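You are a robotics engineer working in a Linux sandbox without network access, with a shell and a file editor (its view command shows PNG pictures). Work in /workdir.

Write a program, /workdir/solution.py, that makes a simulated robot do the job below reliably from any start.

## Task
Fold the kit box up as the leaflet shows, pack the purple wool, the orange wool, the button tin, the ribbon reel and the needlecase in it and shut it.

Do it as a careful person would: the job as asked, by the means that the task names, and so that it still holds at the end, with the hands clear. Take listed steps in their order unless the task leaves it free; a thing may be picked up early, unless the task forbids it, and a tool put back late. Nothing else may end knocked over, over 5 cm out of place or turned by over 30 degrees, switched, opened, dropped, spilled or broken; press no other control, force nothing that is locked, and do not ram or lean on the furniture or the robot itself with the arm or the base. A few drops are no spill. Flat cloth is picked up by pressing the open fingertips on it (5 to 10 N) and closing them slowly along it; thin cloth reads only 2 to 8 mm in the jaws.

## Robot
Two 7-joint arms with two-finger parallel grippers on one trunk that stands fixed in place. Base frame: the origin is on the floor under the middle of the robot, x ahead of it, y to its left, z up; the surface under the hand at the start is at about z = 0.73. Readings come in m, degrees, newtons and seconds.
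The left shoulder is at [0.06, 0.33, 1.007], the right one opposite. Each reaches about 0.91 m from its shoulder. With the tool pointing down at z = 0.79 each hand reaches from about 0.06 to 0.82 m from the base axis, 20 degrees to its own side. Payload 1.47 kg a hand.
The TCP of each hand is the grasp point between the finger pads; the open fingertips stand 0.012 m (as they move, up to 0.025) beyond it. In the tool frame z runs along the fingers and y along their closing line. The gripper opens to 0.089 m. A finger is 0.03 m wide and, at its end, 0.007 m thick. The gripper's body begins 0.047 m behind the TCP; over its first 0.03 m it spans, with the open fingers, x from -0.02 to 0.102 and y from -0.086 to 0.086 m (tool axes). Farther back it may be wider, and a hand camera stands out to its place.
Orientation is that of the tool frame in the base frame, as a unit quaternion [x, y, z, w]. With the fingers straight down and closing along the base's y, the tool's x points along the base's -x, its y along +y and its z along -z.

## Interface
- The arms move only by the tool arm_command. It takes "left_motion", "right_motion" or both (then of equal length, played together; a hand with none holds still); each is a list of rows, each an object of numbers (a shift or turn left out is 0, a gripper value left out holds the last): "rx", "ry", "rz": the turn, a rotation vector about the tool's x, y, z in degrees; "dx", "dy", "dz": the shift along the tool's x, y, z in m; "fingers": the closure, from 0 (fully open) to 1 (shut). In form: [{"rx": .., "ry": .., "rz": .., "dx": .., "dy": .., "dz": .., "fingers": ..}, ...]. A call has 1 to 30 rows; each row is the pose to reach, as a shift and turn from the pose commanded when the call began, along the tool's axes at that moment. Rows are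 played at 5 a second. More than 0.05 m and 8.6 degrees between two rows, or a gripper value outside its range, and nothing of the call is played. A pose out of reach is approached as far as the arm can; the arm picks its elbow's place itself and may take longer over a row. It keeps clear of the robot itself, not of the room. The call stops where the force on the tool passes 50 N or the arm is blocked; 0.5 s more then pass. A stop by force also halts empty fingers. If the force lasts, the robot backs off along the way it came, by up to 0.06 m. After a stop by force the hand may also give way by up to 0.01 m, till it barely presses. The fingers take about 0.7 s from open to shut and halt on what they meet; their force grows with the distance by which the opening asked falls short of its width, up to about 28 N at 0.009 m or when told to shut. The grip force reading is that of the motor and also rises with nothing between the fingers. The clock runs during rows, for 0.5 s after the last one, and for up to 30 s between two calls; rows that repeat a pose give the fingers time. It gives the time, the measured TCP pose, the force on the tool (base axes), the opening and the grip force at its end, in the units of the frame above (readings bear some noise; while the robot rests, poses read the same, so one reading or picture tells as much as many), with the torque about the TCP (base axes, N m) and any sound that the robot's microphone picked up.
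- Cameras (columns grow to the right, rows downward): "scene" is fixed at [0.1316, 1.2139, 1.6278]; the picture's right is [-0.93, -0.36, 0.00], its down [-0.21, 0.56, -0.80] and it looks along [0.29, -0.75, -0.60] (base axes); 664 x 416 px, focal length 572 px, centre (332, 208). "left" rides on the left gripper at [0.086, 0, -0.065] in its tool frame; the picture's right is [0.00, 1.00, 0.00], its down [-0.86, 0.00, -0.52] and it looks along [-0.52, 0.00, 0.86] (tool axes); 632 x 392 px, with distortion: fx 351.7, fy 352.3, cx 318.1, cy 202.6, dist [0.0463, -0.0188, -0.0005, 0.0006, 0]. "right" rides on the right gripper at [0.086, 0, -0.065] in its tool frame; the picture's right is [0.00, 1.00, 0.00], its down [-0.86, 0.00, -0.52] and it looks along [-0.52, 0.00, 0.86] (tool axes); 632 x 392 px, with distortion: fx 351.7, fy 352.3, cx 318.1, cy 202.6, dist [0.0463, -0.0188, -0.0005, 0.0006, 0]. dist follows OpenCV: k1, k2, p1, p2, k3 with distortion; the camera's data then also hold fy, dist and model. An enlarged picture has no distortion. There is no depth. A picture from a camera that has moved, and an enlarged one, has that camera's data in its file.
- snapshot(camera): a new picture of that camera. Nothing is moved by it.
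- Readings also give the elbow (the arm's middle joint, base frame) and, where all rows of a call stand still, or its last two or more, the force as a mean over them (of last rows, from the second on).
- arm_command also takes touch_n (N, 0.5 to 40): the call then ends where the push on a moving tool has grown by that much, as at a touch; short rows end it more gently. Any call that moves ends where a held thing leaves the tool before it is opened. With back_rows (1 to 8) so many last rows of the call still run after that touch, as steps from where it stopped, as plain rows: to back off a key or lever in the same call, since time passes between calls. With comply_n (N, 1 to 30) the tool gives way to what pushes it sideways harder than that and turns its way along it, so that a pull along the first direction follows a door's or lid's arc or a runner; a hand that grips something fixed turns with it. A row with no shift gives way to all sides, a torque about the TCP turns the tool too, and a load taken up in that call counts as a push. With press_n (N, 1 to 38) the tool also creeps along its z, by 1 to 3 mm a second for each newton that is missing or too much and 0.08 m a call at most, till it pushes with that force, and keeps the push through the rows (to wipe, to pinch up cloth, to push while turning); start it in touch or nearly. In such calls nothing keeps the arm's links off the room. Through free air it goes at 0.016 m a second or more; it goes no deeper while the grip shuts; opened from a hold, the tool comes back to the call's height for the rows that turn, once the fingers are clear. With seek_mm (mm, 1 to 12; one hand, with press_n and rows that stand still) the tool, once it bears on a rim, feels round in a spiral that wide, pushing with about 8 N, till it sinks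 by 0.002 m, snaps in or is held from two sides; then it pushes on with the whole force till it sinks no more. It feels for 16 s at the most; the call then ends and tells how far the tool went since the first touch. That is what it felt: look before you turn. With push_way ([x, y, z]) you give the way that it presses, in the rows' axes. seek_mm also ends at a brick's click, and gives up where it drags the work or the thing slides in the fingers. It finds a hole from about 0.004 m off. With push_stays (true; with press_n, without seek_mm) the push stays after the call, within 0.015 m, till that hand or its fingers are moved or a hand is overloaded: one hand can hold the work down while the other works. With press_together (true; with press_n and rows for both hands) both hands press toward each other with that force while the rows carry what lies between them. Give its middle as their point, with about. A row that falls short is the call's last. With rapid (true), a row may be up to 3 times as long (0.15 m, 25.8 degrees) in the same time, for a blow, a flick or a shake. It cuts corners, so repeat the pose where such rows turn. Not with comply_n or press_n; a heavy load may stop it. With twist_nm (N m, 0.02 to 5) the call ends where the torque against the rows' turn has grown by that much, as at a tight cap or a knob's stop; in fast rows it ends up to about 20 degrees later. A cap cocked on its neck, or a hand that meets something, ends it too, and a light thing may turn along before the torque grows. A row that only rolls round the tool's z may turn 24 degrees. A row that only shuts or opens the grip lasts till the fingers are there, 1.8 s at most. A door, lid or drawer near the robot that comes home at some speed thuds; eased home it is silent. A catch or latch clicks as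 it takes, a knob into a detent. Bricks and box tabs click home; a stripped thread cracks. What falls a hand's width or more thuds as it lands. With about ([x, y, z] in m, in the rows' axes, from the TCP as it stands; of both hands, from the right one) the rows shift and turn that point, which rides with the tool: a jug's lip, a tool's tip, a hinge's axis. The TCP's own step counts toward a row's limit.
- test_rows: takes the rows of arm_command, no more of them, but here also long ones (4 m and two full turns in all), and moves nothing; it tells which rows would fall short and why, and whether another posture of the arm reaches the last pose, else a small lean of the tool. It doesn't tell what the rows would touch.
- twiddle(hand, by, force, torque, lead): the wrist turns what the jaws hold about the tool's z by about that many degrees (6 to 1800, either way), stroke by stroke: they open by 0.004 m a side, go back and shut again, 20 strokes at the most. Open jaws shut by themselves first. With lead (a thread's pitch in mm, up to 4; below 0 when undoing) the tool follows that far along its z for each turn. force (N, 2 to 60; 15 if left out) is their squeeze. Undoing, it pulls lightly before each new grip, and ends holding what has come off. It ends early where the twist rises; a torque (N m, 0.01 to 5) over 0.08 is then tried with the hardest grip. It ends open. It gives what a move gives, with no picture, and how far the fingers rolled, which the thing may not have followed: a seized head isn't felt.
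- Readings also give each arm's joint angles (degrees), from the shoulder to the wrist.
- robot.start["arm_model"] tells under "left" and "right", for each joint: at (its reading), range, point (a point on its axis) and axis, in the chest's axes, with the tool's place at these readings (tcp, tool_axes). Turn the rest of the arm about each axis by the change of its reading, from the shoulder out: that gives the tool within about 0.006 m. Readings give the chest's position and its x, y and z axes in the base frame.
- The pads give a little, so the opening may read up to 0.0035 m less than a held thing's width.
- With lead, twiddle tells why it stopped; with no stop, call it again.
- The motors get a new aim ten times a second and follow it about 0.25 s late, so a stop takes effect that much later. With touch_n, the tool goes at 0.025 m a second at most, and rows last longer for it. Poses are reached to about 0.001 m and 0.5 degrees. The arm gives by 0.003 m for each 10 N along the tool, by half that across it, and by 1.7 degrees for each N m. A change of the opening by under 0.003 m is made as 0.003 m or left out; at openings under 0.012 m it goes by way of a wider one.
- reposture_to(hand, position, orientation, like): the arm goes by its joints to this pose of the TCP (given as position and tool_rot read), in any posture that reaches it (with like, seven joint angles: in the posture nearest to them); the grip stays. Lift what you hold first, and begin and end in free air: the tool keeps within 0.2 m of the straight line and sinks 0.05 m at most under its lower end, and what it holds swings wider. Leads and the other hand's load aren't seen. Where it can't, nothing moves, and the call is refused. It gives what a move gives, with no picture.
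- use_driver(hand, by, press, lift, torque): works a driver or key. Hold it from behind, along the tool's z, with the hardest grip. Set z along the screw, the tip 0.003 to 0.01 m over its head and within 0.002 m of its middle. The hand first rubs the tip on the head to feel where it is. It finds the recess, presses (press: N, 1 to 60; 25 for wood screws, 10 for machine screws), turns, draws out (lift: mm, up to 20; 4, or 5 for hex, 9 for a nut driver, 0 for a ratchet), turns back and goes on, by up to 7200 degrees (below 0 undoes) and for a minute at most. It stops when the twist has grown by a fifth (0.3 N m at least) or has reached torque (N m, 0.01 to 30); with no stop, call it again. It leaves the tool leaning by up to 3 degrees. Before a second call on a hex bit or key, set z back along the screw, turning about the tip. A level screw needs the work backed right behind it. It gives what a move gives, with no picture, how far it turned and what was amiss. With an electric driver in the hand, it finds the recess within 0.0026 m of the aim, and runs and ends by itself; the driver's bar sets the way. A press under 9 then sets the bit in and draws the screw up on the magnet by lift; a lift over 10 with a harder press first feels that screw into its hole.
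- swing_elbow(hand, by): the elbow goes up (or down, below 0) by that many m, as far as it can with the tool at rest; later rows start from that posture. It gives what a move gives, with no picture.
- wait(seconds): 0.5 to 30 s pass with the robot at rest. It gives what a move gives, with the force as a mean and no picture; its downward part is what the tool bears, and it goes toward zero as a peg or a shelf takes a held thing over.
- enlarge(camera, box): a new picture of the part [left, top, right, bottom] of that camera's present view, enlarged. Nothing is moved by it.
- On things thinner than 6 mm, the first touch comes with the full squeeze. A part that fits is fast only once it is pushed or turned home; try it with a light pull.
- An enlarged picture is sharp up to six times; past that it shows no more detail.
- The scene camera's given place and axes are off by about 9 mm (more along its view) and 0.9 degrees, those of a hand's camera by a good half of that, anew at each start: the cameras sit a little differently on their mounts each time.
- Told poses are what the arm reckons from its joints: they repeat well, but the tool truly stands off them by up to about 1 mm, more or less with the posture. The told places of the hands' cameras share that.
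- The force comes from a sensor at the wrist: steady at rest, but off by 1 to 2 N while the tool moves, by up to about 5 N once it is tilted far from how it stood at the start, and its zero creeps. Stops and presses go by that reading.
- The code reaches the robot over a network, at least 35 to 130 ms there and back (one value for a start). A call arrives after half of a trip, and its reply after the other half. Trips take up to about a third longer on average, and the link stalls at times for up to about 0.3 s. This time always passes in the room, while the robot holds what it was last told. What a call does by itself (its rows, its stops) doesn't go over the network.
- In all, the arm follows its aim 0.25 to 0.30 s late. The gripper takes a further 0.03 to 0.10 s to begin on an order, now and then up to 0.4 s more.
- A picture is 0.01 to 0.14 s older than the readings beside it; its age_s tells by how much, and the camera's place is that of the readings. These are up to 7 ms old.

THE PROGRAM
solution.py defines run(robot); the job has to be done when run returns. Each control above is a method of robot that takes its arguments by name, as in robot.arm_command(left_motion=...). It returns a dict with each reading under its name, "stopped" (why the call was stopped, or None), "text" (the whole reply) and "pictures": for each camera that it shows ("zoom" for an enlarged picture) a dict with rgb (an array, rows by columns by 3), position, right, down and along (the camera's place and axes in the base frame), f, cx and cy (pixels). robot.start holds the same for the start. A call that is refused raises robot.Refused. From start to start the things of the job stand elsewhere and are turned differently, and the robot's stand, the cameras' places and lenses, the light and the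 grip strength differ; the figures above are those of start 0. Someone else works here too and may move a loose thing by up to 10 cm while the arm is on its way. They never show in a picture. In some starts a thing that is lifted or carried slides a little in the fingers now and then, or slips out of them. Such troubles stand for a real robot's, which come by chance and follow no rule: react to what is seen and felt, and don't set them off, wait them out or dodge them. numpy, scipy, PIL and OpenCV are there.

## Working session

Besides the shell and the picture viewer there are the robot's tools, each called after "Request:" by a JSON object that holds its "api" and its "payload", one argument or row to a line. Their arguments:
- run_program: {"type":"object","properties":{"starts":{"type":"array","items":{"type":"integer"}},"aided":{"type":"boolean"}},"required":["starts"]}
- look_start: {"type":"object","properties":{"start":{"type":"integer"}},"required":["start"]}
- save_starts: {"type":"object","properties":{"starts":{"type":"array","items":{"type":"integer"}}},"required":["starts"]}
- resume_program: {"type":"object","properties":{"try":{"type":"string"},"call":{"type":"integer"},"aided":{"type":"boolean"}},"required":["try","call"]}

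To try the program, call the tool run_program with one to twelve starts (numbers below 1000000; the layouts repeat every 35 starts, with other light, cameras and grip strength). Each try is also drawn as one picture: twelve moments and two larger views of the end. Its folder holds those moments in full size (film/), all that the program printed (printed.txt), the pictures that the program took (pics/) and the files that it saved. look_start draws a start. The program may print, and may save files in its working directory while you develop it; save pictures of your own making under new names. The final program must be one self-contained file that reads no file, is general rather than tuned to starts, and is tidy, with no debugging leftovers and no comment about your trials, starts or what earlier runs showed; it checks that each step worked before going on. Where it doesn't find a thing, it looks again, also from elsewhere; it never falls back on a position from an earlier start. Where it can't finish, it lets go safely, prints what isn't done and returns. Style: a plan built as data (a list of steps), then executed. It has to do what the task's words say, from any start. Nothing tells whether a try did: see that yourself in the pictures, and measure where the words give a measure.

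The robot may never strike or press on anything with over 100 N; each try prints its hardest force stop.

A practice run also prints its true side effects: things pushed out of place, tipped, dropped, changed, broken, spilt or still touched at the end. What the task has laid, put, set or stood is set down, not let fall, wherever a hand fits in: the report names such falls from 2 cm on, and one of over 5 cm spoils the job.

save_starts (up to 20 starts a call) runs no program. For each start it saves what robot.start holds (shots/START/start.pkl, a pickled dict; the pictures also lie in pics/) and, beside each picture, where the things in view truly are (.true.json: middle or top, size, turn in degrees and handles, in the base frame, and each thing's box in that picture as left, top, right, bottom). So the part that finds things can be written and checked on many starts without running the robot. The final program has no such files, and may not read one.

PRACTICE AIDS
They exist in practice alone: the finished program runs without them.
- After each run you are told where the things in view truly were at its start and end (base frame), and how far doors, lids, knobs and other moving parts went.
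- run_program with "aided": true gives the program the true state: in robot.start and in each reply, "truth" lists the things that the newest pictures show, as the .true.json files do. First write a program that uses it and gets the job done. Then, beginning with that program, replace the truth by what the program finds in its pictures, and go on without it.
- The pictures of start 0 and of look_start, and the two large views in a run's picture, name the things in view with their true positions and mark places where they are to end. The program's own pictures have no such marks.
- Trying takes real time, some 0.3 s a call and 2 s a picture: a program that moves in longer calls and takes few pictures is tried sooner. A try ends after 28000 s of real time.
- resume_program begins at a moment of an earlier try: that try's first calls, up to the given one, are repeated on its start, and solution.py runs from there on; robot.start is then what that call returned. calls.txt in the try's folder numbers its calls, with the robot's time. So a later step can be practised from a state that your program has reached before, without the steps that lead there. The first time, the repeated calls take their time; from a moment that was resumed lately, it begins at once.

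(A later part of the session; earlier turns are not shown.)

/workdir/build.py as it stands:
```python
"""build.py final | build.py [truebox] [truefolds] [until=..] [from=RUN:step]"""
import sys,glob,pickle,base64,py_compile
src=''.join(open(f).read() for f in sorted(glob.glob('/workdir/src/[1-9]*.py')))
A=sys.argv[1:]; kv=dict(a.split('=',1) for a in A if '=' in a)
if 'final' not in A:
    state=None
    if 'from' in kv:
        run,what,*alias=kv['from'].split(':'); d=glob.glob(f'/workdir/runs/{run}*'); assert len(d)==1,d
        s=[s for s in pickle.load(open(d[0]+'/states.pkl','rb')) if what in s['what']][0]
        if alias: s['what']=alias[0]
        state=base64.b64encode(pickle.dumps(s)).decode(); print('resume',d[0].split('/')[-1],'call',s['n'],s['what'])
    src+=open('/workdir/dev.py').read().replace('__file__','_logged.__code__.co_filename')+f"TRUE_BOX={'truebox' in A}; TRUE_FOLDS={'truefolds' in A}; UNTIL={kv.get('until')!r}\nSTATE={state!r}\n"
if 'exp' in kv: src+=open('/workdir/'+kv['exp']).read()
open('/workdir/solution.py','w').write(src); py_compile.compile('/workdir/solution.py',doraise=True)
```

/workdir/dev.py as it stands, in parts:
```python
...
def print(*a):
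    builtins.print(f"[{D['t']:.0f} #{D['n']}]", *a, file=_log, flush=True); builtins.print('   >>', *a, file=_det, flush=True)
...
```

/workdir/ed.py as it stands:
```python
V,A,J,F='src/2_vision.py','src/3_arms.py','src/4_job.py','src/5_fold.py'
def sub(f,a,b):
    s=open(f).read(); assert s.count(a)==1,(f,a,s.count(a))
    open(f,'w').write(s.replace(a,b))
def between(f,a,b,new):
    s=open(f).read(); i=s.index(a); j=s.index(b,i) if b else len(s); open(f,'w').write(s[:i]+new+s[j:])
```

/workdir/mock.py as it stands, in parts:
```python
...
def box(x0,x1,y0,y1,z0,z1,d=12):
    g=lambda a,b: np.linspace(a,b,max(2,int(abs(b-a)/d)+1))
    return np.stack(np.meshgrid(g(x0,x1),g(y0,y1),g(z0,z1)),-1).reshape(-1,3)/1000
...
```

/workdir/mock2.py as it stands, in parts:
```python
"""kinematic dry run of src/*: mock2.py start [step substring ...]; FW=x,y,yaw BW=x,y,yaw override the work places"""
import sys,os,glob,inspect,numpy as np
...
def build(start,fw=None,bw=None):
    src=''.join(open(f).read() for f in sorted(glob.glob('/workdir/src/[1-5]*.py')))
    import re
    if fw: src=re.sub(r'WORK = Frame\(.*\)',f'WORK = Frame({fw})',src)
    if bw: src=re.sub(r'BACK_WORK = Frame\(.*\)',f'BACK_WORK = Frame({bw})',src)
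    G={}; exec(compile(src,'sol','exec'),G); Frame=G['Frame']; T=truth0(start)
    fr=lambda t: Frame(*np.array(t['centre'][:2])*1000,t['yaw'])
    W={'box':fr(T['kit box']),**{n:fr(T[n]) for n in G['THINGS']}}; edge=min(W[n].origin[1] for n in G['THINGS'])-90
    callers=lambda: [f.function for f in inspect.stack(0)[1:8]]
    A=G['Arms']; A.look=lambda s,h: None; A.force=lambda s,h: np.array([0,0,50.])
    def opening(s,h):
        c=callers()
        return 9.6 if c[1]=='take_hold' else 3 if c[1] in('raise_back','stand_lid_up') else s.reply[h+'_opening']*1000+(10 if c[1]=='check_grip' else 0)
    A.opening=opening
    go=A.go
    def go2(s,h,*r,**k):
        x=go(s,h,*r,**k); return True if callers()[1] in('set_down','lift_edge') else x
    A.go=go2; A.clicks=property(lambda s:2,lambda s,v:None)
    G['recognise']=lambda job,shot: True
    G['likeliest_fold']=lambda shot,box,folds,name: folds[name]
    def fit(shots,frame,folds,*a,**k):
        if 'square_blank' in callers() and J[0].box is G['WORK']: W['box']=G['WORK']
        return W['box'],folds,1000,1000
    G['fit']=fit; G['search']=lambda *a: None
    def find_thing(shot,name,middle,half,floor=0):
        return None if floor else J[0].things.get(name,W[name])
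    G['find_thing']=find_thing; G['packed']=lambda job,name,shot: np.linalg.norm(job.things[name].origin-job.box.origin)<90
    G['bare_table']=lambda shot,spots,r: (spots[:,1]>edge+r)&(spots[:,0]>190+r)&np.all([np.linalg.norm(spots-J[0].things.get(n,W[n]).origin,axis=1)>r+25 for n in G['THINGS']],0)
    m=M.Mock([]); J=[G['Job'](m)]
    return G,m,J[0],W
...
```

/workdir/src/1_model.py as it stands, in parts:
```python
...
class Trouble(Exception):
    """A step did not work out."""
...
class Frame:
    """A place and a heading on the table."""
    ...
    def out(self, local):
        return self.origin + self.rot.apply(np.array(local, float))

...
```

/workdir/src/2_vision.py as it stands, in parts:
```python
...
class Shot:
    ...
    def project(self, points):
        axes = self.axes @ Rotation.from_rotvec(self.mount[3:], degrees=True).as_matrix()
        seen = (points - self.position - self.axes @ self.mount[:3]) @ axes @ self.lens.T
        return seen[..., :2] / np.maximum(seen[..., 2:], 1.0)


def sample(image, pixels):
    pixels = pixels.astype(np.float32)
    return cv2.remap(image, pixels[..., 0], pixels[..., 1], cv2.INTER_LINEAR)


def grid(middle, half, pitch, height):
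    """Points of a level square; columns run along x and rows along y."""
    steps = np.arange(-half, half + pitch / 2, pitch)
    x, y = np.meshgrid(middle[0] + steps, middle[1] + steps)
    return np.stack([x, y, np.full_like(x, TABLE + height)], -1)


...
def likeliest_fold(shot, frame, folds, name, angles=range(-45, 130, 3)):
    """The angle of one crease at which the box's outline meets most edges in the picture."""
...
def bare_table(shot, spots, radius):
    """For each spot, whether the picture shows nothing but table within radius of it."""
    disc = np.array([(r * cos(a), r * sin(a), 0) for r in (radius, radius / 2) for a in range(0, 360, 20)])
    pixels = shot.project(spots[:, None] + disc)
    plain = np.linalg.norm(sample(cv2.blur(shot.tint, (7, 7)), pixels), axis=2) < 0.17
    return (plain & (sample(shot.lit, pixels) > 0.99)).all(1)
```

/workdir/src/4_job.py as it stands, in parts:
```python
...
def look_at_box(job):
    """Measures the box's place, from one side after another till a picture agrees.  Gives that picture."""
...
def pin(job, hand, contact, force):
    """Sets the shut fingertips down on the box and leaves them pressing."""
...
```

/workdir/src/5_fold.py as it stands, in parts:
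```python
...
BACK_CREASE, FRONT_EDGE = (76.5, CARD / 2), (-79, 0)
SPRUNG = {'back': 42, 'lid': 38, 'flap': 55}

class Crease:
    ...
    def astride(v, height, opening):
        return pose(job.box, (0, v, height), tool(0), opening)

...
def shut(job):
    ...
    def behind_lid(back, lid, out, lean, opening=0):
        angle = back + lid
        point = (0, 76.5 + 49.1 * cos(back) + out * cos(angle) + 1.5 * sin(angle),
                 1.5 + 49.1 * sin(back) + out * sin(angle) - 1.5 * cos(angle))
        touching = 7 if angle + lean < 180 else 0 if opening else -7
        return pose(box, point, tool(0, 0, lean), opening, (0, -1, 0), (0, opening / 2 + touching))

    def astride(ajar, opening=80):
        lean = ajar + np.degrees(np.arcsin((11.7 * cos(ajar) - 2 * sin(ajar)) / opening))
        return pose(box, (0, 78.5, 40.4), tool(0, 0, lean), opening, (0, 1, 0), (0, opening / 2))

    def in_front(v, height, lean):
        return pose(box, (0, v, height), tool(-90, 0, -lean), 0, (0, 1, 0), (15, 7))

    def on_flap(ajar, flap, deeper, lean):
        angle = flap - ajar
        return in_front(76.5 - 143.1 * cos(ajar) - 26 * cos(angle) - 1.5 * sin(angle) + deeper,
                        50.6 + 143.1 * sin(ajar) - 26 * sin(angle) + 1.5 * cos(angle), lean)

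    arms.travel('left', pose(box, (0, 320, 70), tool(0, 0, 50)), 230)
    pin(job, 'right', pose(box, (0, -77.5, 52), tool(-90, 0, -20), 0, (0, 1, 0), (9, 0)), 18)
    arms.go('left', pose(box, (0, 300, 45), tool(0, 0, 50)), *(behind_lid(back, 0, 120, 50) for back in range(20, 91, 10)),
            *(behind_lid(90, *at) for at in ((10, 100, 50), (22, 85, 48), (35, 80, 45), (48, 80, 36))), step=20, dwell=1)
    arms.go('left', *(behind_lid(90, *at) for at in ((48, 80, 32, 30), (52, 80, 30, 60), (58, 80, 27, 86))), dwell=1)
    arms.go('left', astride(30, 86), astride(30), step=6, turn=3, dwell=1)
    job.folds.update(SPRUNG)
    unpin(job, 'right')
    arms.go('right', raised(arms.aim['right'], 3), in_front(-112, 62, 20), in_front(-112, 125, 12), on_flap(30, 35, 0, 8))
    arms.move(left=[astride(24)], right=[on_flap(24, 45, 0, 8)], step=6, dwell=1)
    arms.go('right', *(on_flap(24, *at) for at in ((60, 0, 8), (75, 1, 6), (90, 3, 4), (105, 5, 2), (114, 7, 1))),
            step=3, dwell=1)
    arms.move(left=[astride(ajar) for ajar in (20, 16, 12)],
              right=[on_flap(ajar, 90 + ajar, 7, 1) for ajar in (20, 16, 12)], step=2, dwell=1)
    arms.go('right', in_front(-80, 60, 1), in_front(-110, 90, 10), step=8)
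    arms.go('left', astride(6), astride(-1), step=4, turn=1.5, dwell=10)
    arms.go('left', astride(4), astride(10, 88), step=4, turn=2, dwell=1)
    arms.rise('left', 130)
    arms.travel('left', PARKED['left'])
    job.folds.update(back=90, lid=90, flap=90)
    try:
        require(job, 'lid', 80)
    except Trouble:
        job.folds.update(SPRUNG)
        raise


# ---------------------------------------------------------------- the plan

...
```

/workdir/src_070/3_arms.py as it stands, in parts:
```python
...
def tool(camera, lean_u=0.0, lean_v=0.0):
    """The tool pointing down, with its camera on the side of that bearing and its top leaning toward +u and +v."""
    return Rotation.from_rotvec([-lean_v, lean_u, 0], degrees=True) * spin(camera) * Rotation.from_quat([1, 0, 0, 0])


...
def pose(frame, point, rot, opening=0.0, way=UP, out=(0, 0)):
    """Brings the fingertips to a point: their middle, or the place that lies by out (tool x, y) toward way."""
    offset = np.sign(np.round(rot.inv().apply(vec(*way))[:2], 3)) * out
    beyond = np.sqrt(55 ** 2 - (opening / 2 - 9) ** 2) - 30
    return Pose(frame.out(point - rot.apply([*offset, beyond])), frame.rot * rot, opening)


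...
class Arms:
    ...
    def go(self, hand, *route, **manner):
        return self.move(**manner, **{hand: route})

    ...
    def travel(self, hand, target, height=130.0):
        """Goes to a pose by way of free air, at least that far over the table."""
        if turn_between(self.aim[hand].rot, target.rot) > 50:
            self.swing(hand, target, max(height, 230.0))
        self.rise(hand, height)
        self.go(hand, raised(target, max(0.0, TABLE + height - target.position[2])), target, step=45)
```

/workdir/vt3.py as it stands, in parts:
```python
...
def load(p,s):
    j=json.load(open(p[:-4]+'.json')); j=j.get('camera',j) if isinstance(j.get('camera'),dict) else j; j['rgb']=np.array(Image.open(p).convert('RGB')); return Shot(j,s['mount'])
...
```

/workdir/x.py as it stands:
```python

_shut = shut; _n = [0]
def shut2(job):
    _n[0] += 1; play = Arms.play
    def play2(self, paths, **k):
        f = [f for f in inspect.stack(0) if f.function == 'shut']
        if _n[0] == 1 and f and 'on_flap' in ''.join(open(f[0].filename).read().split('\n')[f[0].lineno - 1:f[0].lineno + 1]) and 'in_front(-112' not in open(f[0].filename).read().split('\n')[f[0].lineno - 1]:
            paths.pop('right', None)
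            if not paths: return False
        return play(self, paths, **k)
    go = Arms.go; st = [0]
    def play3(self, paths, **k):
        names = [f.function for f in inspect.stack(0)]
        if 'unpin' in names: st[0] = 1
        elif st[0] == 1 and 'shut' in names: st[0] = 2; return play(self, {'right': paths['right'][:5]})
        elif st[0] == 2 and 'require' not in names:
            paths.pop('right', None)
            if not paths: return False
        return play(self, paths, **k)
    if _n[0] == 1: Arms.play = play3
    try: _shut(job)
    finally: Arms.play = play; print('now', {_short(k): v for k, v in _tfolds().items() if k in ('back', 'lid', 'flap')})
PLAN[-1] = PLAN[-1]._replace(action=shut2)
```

```bash
cd /workdir && r=$(ls -d runs/071*); grep -v "  thing" $r/log.txt | cut -c1-150; grep -v ">>" $r/detail.txt | sed 's/ \(PUR\|ORA\|BUT\|RIB\|NEE\)\[[^]]*\]//g; s/play3:[0-9]*<//' | cut -c1-130 | grep "=\|STOP\|KIT" | tail -32
```

```text
[718 #371] == see that all is packed (cpu 1)
[719 #373]   box 465 159 -1.6 True err(-1.2 -1.0 -0.6) 480/570 err(-1.2 -1.0 -0.6) 480/570
[719 #373] == shut the lid (cpu 2)
[721 #375]   box 465 159 -1.6 True err(-1.2 -1.0 -0.6) 485/575 err(-1.2 -1.0 -0.6) 485/575
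[772 #396]   box 465 154 -1.4 True err(-1.3 -0.7 -0.4) 435/670 err(-1.3 -0.7 -0.4) 435/670
[772 #396]   fold lid -24.0 true 50.1
[772 #396] now {'bac': 79.1, 'lid': 50.1, 'fla': 40.9}
[772 #396] shut the lid: the crease stands at -24 degrees
[777 #400]   box 465 154 -1.4 True err(-1.4 -0.8 -0.4) 445/645 err(-1.4 -0.8 -0.4) 445/645
[793 #406] now {'bac': 79.1, 'lid': 60.3, 'fla': 41.0}
[793 #406] shut the lid: stopped in row 28 (left hand): the force on the tool passed its limit at 51 N (the readings are from after the stop); the com
[802 #413]   box 469 142 -2.0 True err(-0.6 0.0 -0.0) 415/545 err(-0.6 0.0 -0.0) 415/550
[818 #419] now {'bac': 51.4, 'lid': 60.4, 'fla': 41.1}
[818 #419] shut the lid: stopped in row 28 (left hand): the force on the tool passed its limit at 51 N (the readings are from after the stop); the com
[826 #426]   box 473 129 -2.5 True err(-1.8 -0.8 -0.5) 425/560 err(-1.8 -0.8 -0.5) 425/560
[880 #452]   box 478 125 -4.2 True err(-1.6 -0.5 -0.2) 750/835 err(-1.6 -0.5 -0.2) 750/840
[880 #452]   fold lid 90.0 true 92.4
[880 #452] now {'bac': 87.4, 'lid': 92.4, 'fla': 87.2}
[886 #454] The box is folded, packed and shut.
[886 #454] end fro=89 top=89 inn=90 e+-=90 s+=90 e--=90 s-=89 bac=87 e-+=89 w-=88 w+=88 lid=92 e++=89 fla=87
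#388 757.4 shut:1211 w80.3 lid=77 KIT[466 156 1 y-1 t0]
#389 761.8 shut:1214 L(-3 -1 7) w82.1 lid=87 fla=30
#390 763.8 shut:1215 w88.7 lid=80 fla=41
#391 765.0 rise:510 w88.4 lid=60 bac=80
#394 769.5 rise:510 w0.0 lid=50
#403 782.7 travel:529<pin:602 R(1 1 0) w0.0 e-+=87
#404 784.1 pin:603<shut:1200 R(1 1 0) w0.0 e++=87
#406 792.7 shut:1201<shut2:1423 L(-1 3 3) w0.0 R(-0 -1 4) lid=60 KIT[471 147 1 y-3 t0] STOP row 28 (left hand): the force on the t
#408 796.3 rise:510<let_go:1266 w9.9 bac=64 e++=92 e-+=93 KIT[471 145 1 y-2 t0]
#409 797.8 fingers:500<let_go:1265 w9.9 e-+=91 KIT[471 143 1 y-2 t0]
#410 799.0 rise:510<let_go:1266 w9.9 lid=53 bac=56
#411 800.1 rise:510<travel:528 w9.9 e++=88 e-+=88
#414 803.3 rise:510<travel:528 w9.9 lid=50 bac=51
#419 818.3 shut:1201<shut2:1423 L(-1 2 2) w0.0 R(-1 -1 4) lid=60 KIT[475 134 1 y-3 t0] STOP row 28 (left hand): the force on the t
#421 821.2 rise:510<let_go:1266 w9.9 bac=64 e++=91 e-+=93
#422 822.6 fingers:500<let_go:1265 w9.9 e++=88 e-+=88 KIT[475 130 1 y-3 t0]
#423 823.8 rise:510<let_go:1266 w9.9 lid=53 bac=56
#427 828.0 rise:510<travel:528 w9.9 lid=50 bac=52
#432 842.2 shut:1201<shut2:1423 L(-6 27 39) w0.0 R(1 -9 18) lid=61 w-=89 KIT[480 123 1 y-5 t0]
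#433 843.6 shut:1203<shut2:1423 L(-3 9 28) w84.1 R(0 -9 18) bac=66 e-+=103
#434 845.6 shut:1204<shut2:1423 L(-0 1 3) w82.1 R(-0 -9 18) lid=62 bac=84 e-+=89 STOP row 6 (left hand): the held thing left the t
#435 846.9 shut:1204<shut2:1423 w80.3 R(0 -8 18) bac=86
#436 848.7 press:505<unpin:612 R(2 -0 4) w0.0 lid=64
#437 851.0 shut:1207<shut2:1423 w0.0 lid=66 bac=84 w-=87 w+=87
#438 852.8 shut:1208<shut2:1423 w80.3 w0.0 fla=46 lid=71
#439 857.0 shut:1209<shut2:1423 L(-2 5 -0) R(2 -4 1) w0.0 fla=112 KIT[479 129 1 y-4 t0]
#440 859.2 shut:1211<shut2:1423 L(-1 2 -0) w81.2 R(0 -2 1) w0.0 fla=107 lid=76 bac=86 STOP row 8 (left hand): the held thing left 
#441 860.0 shut:1211<shut2:1423 L(-1 5 -0) w82.1 R(2 -6 2) w0.0 fla=109
#442 862.0 shut:1211<shut2:1423 L(-0 3 -0) w81.2 R(-0 -2 1) w0.0 fla=104 lid=80 STOP row 5 (left hand): the held thing left the to
#444 864.1 shut:1211<shut2:1423 L(-1 6 -1) w82.1 R(1 -5 2) w0.0 lid=82
#445 866.5 shut:1213<shut2:1423 w0.0 fla=92 KIT[480 126 1 y-4 t0]
#446 871.7 shut:1214<shut2:1423 L(-0 -0 1) w80.3 lid=92 bac=87 fla=87
```

```bash
cd /workdir && python3 - <<'E'
from ed import *
sub(F,"SPRUNG = {'back': 42, 'lid': 38, 'flap': 55}","SPRUNG = {'back': 52, 'lid': 50, 'flap': 45}")
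between(F,"    arms.travel('left', pose(box, (0, 320, 70)","    arms.go('left', astride(30, 86), astride(30)",'''    if job.folds.get('lid', 0) > 20:
        way = [astride(37, 86, back) for back in (170, 110, 80, 50, 25, 0)]
    else:
        way = [pose(box, (0, v, height), tool(0, 0, 50)) for v, height in ((320, 70), (300, 45))]
        way += [behind_lid(back, 0, 120, 50) for back in range(20, 91, 10)]
        way += [behind_lid(90, *at) for at in ((10, 100, 50), (22, 85, 48), (35, 80, 45), (48, 80, 36))]
    arms.travel('left', way[0], 230)
    pin(job, 'right', pose(box, (0, -77.5, 52), tool(-90, 0, -20), 0, (0, 1, 0), (9, 0)), 18)
    arms.go('left', *way[1:], step=20, dwell=1)
    if not way[-1].opening:
        arms.go('left', *(behind_lid(90, *at) for at in ((48, 80, 32, 30), (52, 80, 30, 60), (58, 80, 27, 86))),
                dwell=1)
''')
sub(F,"    def astride(ajar, opening=80):","    def astride(ajar, opening=80, back=0):")
sub(F,"pose(box, (0, 78.5, 40.4), tool","pose(box, (0, 78.5 + back, 40.4 - min(back / 3, 10)), tool")
E
python3 build.py from=070_start23:"shut":"see that all is packed" exp=x.py
```

```text
resume 070_start23 call 371 see that all is packed
```

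Request:
{"api": "resume_program", "payload": {
  "try": "070_start23",
  "call": 371,
  "aided": true
}}

```text
start 23: the program ran to its end; ended at 824 s after 49 calls; force stops 0; side effects: none; picture: runs/072_start23/film.png
truly, at the start (base frame, m): kit box middle [0.534, 0.175, 0.731], turned 84.0 degrees; purple wool middle [0.835, -0.176, 0.739], turned -121.0 degrees; kit box inside top [0.533, 0.175, 0.733], turned 84.0 degrees; orange wool middle [0.488, -0.121, 0.739], turned -104.0 degrees; button tin middle [0.749, -0.19, 0.739], turned -71.0 degrees; ribbon reel middle [0.672, -0.156, 0.738], turned 100.0 degrees; needlecase middle [0.583, -0.132, 0.738], turned -132.0 degrees; kit box front wall middle [0.635, 0.164, 0.731], turned to -0.0 degrees (shut 90.0, open 0.0); kit box wall top middle [0.663, 0.161, 0.731], turned to -0.0 degrees (shut 90.0, open 0.0); kit box inner wall middle [0.69, 0.158, 0.731], turned to -0.0 degrees (shut 90.0, open 0.0); kit box right front ear middle [0.649, 0.284, 0.731], turned to -0.0 degrees (shut 90.0, open 0.0); kit box right side middle [0.547, 0.295, 0.731], turned to 0.0 degrees (shut 90.0, open 0.0); kit box left front ear middle [0.623, 0.043, 0.731], turned to -0.0 degrees (shut 90.0, open 0.0); kit box left side middle [0.521, 0.054, 0.731], turned to 0.0 degrees (shut 90.0, open 0.0); kit box back wall middle [0.434, 0.186, 0.731], turned to -0.0 degrees (shut 90.0, open 0.0); kit box left back ear middle [0.421, 0.066, 0.731], turned to 0.0 degrees (shut 90.0, open 0.0)
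truly, at the end (base frame, m): kit box middle [0.466, 0.153, 0.731], turned -1.0 degrees; purple wool middle [0.416, 0.126, 0.742], turned 89.0 degrees; orange wool middle [0.473, 0.128, 0.742], turned 89.0 degrees; ribbon reel middle [0.424, 0.191, 0.741], turned -7.0 degrees; kit box left back ear middle [0.399, 0.228, 0.756], turned to 89.4 degrees (shut 90.0, open 0.0); kit box back wall middle [0.468, 0.231, 0.756], turned to 87.4 degrees (shut 90.0, open 0.0); kit box lid middle [0.467, 0.16, 0.78], turned to 93.0 degrees (shut 90.0, open 0.0); kit box left lid wing middle [0.375, 0.159, 0.761], turned to 92.1 degrees (shut 90.0, open 0.0); kit box wall top middle [0.465, 0.079, 0.781], turned to 88.4 degrees (shut 90.0, open 0.0); kit box left side middle [0.37, 0.155, 0.756], turned to 90.1 degrees (shut 90.0, open 0.0); kit box front wall middle [0.465, 0.076, 0.756], turned to 89.4 degrees (shut 90.0, open 0.0); kit box lid flap middle [0.465, 0.088, 0.759], turned to 86.7 degrees (shut 90.0, open 0.0); kit box right side middle [0.563, 0.151, 0.756], turned to 90.1 degrees (shut 90.0, open 0.0)
truly, parts that move: kit box front wall turns from 90 (shut) to 0 (open) degrees: -0 at the start, -0 to 90.4 on the way, 89.4 at the end; kit box wall top turns from 90 (shut) to 0 (open) degrees: -0 at the start, -0 to 88.4 on the way, 88.4 at the end; kit box inner wall turns from 90 (shut) to 0 (open) degrees: -0 at the start, -0 to -0 on the way, -0 at the end; kit box right front ear turns from 90 (shut) to 0 (open) degrees: -0 at the start, -0 to -0 on the way, -0 at the end; kit box right side turns from 90 (shut) to 0 (open) degrees: 0 at the start, 0 to 90.1 on the way, 90.1 at the end; kit box left front ear turns from 90 (shut) to 0 (open) degrees: -0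 at the start, -0 to -0 on the way, -0 at the end; kit box left side turns from 90 (shut) to 0 (open) degrees: 0 at the start, 0 to 90.1 on the way, 90.1 at the end; kit box back wall turns from 90 (shut) to 0 (open) degrees: -0 at the start, -0 to 90.5 on the way, 87.4 at the end
```

```bash
cd /workdir && r=$(ls -d runs/072*); grep -v "  thing" $r/log.txt | cut -c1-150|tail -9; grep -v ">>" $r/detail.txt | sed 's/ \(PUR\|ORA\|BUT\|RIB\|NEE\)\[[^]]*\]//g; s/play3:[0-9]*<//;s/<shut2:[0-9]*//' | cut -c1-130 | grep "=\|STOP\|KIT" | tail -13
```

```text
[770 #395]   fold lid -27.0 true 49.6
[770 #395] now {'bac': 79.5, 'lid': 49.6, 'fla': 40.9}
[770 #395] shut the lid: the crease stands at -27 degrees
[775 #399]   box 466 155 -1.4 True err(-1.4 -0.4 -0.4) 485/640 err(-1.4 -0.4 -0.4) 485/640
[818 #418]   box 465 152 -1.4 True err(-0.8 -0.6 -0.4) 755/815 err(-0.8 -0.6 -0.4) 755/815
[818 #418]   fold lid 87.0 true 93.0
[818 #418] now {'bac': 87.4, 'lid': 93.0, 'fla': 86.7}
[824 #420] The box is folded, packed and shut.
[824 #420] end fro=89 top=88 inn=91 e+-=90 s+=90 e--=90 s-=90 bac=87 e-+=89 w-=92 w+=89 lid=93 e++=89 fla=87
#389 761.6 shut:1221 L(-2 -1 7) w82.1 lid=86 fla=32
#390 763.5 shut:1222 w86.1 lid=80 fla=41
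#391 764.7 rise:510 w86.1 lid=60 bac=80
#392 766.9 travel:529 w88.7 lid=50 e-+=87
#400 779.0 travel:529<shut:1205 w88.7 bac=51 e++=87
#404 787.9 shut:1207 L(-1 2 -0) w86.4 R(1 -1 17) lid=58 bac=86 e-+=89 e++=89
#405 790.0 shut:1211 w80.0 R(1 -1 17) lid=62 bac=89
#407 794.0 shut:1214 w0.0 lid=65 bac=85 KIT[467 153 1 y-1 t0]
#408 795.6 shut:1215 w80.0 w0.0 lid=71
#409 799.7 shut:1216 L(-0 4 -0) R(1 -4 1) w0.0 fla=112 KIT[467 155 1 y-1 t0]
#410 803.5 shut:1218 L(0 4 1) w81.2 R(1 -4 1) w0.0 fla=103 lid=82
#411 805.9 shut:1220 w0.0 fla=92 KIT[466 153 1 y-1 t0]
#412 810.3 shut:1221 w80.3 lid=93 bac=87 fla=87
```

```bash
cd /workdir && cat > /tmp/t3.py <<'E'
import sys; sys.argv=['x','070']; sys.path.insert(0,'/workdir')
from vt3 import *
R={}
for d in [d for r in('070','071','072','066','063') for d in sorted(glob.glob(f'runs/{r}*'))]:
    S=pickle.load(open(d+'/shots.pkl','rb')); P=sorted(p for p in glob.glob(d+'/pics/*.png') if '/000_' not in p and p[:-4].endswith(('left','right')))[-len(S):]
    for s,p in zip(S,P):
        if s['who'][1]=='look_at_box' and 'shut' in s['step']:
            shot=load(p,s); B=Frame(*s['box']); disc=B.out([(u,v,0) for u in range(-25,26,5) for v in range(145,190,5)])
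            px=shot.project(disc[None]); t=np.linalg.norm(sample(cv2.blur(shot.tint,(7,7)),px),axis=2); w=sample(cv2.blur(shot.warmth,(7,7)),px); ref=sample(cv2.blur(shot.warmth,(7,7)),shot.project(B.out([[(u,-140,0) for u in range(-60,61,10)]])))
            R.setdefault(s['tfolds']['lid']>85,[]).append((round(float(t.max()),2),bool(bare_table(shot,B.out([(0,165,0)]),20)[0])))
for k in R: print(k,sorted(R[k]))
E
python3 /tmp/t3.py
```

```text
Traceback (most recent call last):
  File "/tmp/t3.py", line 9, in <module>
    px=shot.project(disc[None]); t=np.linalg.norm(sample(cv2.blur(shot.tint,(7,7)),px),axis=2); w=sample(cv2.blur(shot.warmth,(7,7)),px); ref=sample(cv2.blur(shot.warmth,(7,7)),shot.project(B.out([[(u,-140,0) for u in range(-60,61,10)]])))
                                                                                                                                                                                              ~~~~~^^^^^^^^^^^^^^^^^^^^^^^^^^^^^^^^^^^^^^^^^^
  File "<string>", line 57, in out
  File "scipy/spatial/transform/_rotation.pyx", line 2580, in scipy.spatial.transform._rotation.Rotation.apply
ValueError: Expected input of shape (3,) or (P, 3), got (1, 13, 3).
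```

```bash
cd /workdir && sed -i 's/; w=sample.*$//' /tmp/t3.py && python3 /tmp/t3.py
```

```text
False [(0.11, True), (0.14, True), (0.15, True), (0.15, True), (0.15, True), (0.16, True), (0.16, True), (0.16, True), (0.16, True), (0.16, True), (0.16, True), (0.16, True), (0.17, False), (0.17, True), (0.17, True), (0.17, True), (0.17, True), (0.17, True), (0.23, False), (0.23, False), (0.23, False), (0.24, False), (0.24, False), (0.24, False)]
True [(0.01, True), (0.01, True), (0.01, True), (0.01, True), (0.01, True), (0.01, True), (0.01, True), (0.01, True), (0.01, True), (0.01, True), (0.01, True), (0.01, True), (0.02, True), (0.02, True), (0.02, True), (0.03, True), (0.04, True), (0.06, True)]
```

```bash
cd /workdir && python3 - <<'E'
s=open('/tmp/t3.py').read(); i=s.index("            px=shot"); j=s.index("for k in R")
s=s[:i]+'''            W=lambda v: np.median(sample(shot.warmth,shot.project(grid(B.out((0,v,0)),20,4,0))))
            R.setdefault(s['tfolds']['lid']>85,[]).append(round(float(W(165)-W(-125)),2))
'''+s[j:]
open('/tmp/t3.py','w').write(s)
E
python3 /tmp/t3.py
```

```text
False [0.15, 0.17, 0.18, 0.19, 0.21, 0.21, 0.21, 0.21, 0.22, 0.22, 0.22, 0.24, 0.26, 0.26, 0.27, 0.28, 0.28, 0.29, 0.32, 0.33, 0.33, 0.34, 0.34, 0.34]
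True [-0.07, -0.04, -0.03, -0.02, -0.01, -0.01, -0.0, 0.0, 0.0, 0.0, 0.01, 0.02, 0.02, 0.03, 0.04, 0.05, 0.05, 0.06]
```

```bash
cd /workdir && python3 - <<'E'
from ed import *
open(V,'a').write('''

def warmth_at(shot, spot):
    """How warm the colour is round a spot on the table: card is warmer than the table."""
    return np.median(sample(shot.warmth, shot.project(grid(spot, 20, 4, 0))))
''')
between(F,"    job.folds.update(back=90, lid=90, flap=90)","# ---------------------------------------------------------------- the plan",'''    if not is_shut(job):
        job.folds.update(SPRUNG)
        raise Trouble('the lid has not stayed shut')


def is_shut(job):
    """Whether the lid lies level in a new picture, with the table showing behind the box as it does in front."""
    job.folds.update(back=90, lid=90, flap=90)
    with suppress(Trouble):
        shot = look_at_box(job)
        behind, in_front = (warmth_at(shot, job.box.out((0, v, 0))) for v in (165, -125))
        return behind < in_front + 0.11 and likeliest_fold(shot, job.box, job.folds, 'lid') >= 80
    return False


''')
sub('mock2.py',"    G['recognise']=","    G['warmth_at']=lambda *a:0\n    G['recognise']=")
E
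python3 mock2.py 10 | cut -c1-120; python3 build.py
```

```text
find the flat box      t=   8 gap  139 | l reach 455 j7  25 low 217 | r reach 391 j4  52 low 217
measure the blank wher t=  21 gap  125 | l reach 423 j4  30 low 217 | r reach 391 j4  52 low 217
make room for folding  t=  74 gap  391 | l reach 353 j4  43 low 217 | r reach 604 j4  52 low  60
lay the blank square   t= 121 gap   76 | l reach 506 j7  17 low  48 | r reach 600 j1  20 low  48
measure the blank at t t= 153 gap  136 | l reach 411 j4  24 low 217 | r reach 536 j7  38 low 217
raise the right side   t= 197 gap    8 | l reach 520 j4  53 low  51 | r reach 492 j4  52 low  31
raise the left side    t= 231 gap    8 | l reach 411 j4  20 low  56 | r reach 473 j7  68 low  31
turn in the right fron t= 264 gap   71 | l reach 411 j4  47 low  31 | r reach 599 j7  38 low  31
turn in the left front t= 285 gap   71 | l reach 369 j4  47 low  31 | r reach 536 j4  30 low  36
raise the front wall   t= 321 gap   37 | l reach 369 j4  47 low  31 | r reach 536 j7  38 low  52
roll the front wall ov t= 352 gap   48 | l reach 369 j4  47 low  31 | r reach 528 j4  48 low  41
turn in the right back t= 381 gap   51 | l reach 596 j4  47 low  31 | r reach 528 j2  81 low  86
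turn in the left back  t= 402 gap   51 | l reach 409 j4  11 low  36 | r reach 518 j2  81 low  86
raise the back wall    t= 428 gap   21 | l reach 535 j4  52 low 102 | r reach 518 j4  59 low  44
lay the lid back       t= 442 gap  129 | l reach 430 j4  53 low  31 | r reach 518 j2  81 low  86
fold the right wing    t= 484 gap   21 | l reach 500 j4  51 low  51 | r reach 629 j7  37 low  21
fold the left wing     t= 512 gap   21 | l reach 423 j4  19 low  56 | r reach 617 j7  44 low  21
fold the flap          t= 546 gap   23 | l reach 453 j4  49 low  55 | r reach 617 j7  44 low  21
stand the lid up again t= 579 gap    6 | l reach 606 j7  34 low  47 | r reach 617 j7  40 low  21
pack the purple wool   t= 612 gap  141 | l reach 410 j4  43 low 217 | r reach 578 j7  28 low  21
pack the orange wool   t= 640 gap  155 | l reach 353 j4  43 low 217 | r reach 628 j7  33 low  65
pack the button tin    t= 669 gap  106 | l reach 353 j4  43 low 217 | r reach 627 j7  31 low  64
pack the ribbon reel   t= 697 gap   82 | l reach 353 j4  43 low 217 | r reach 616 j7  26 low  64
pack the needlecase    t= 751 gap  167 | l reach 353 j4  43 low 217 | r reach 629 j7  33 low  42
see that all is packed t= 752 gap  170 | l reach 353 j4  43 low 217 | r reach 578 j7  33 low 217
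shut the lid           t= 801 gap   26 | l reach 546 j4  41 low  56 | r reach 578 j7  33 low  81
```

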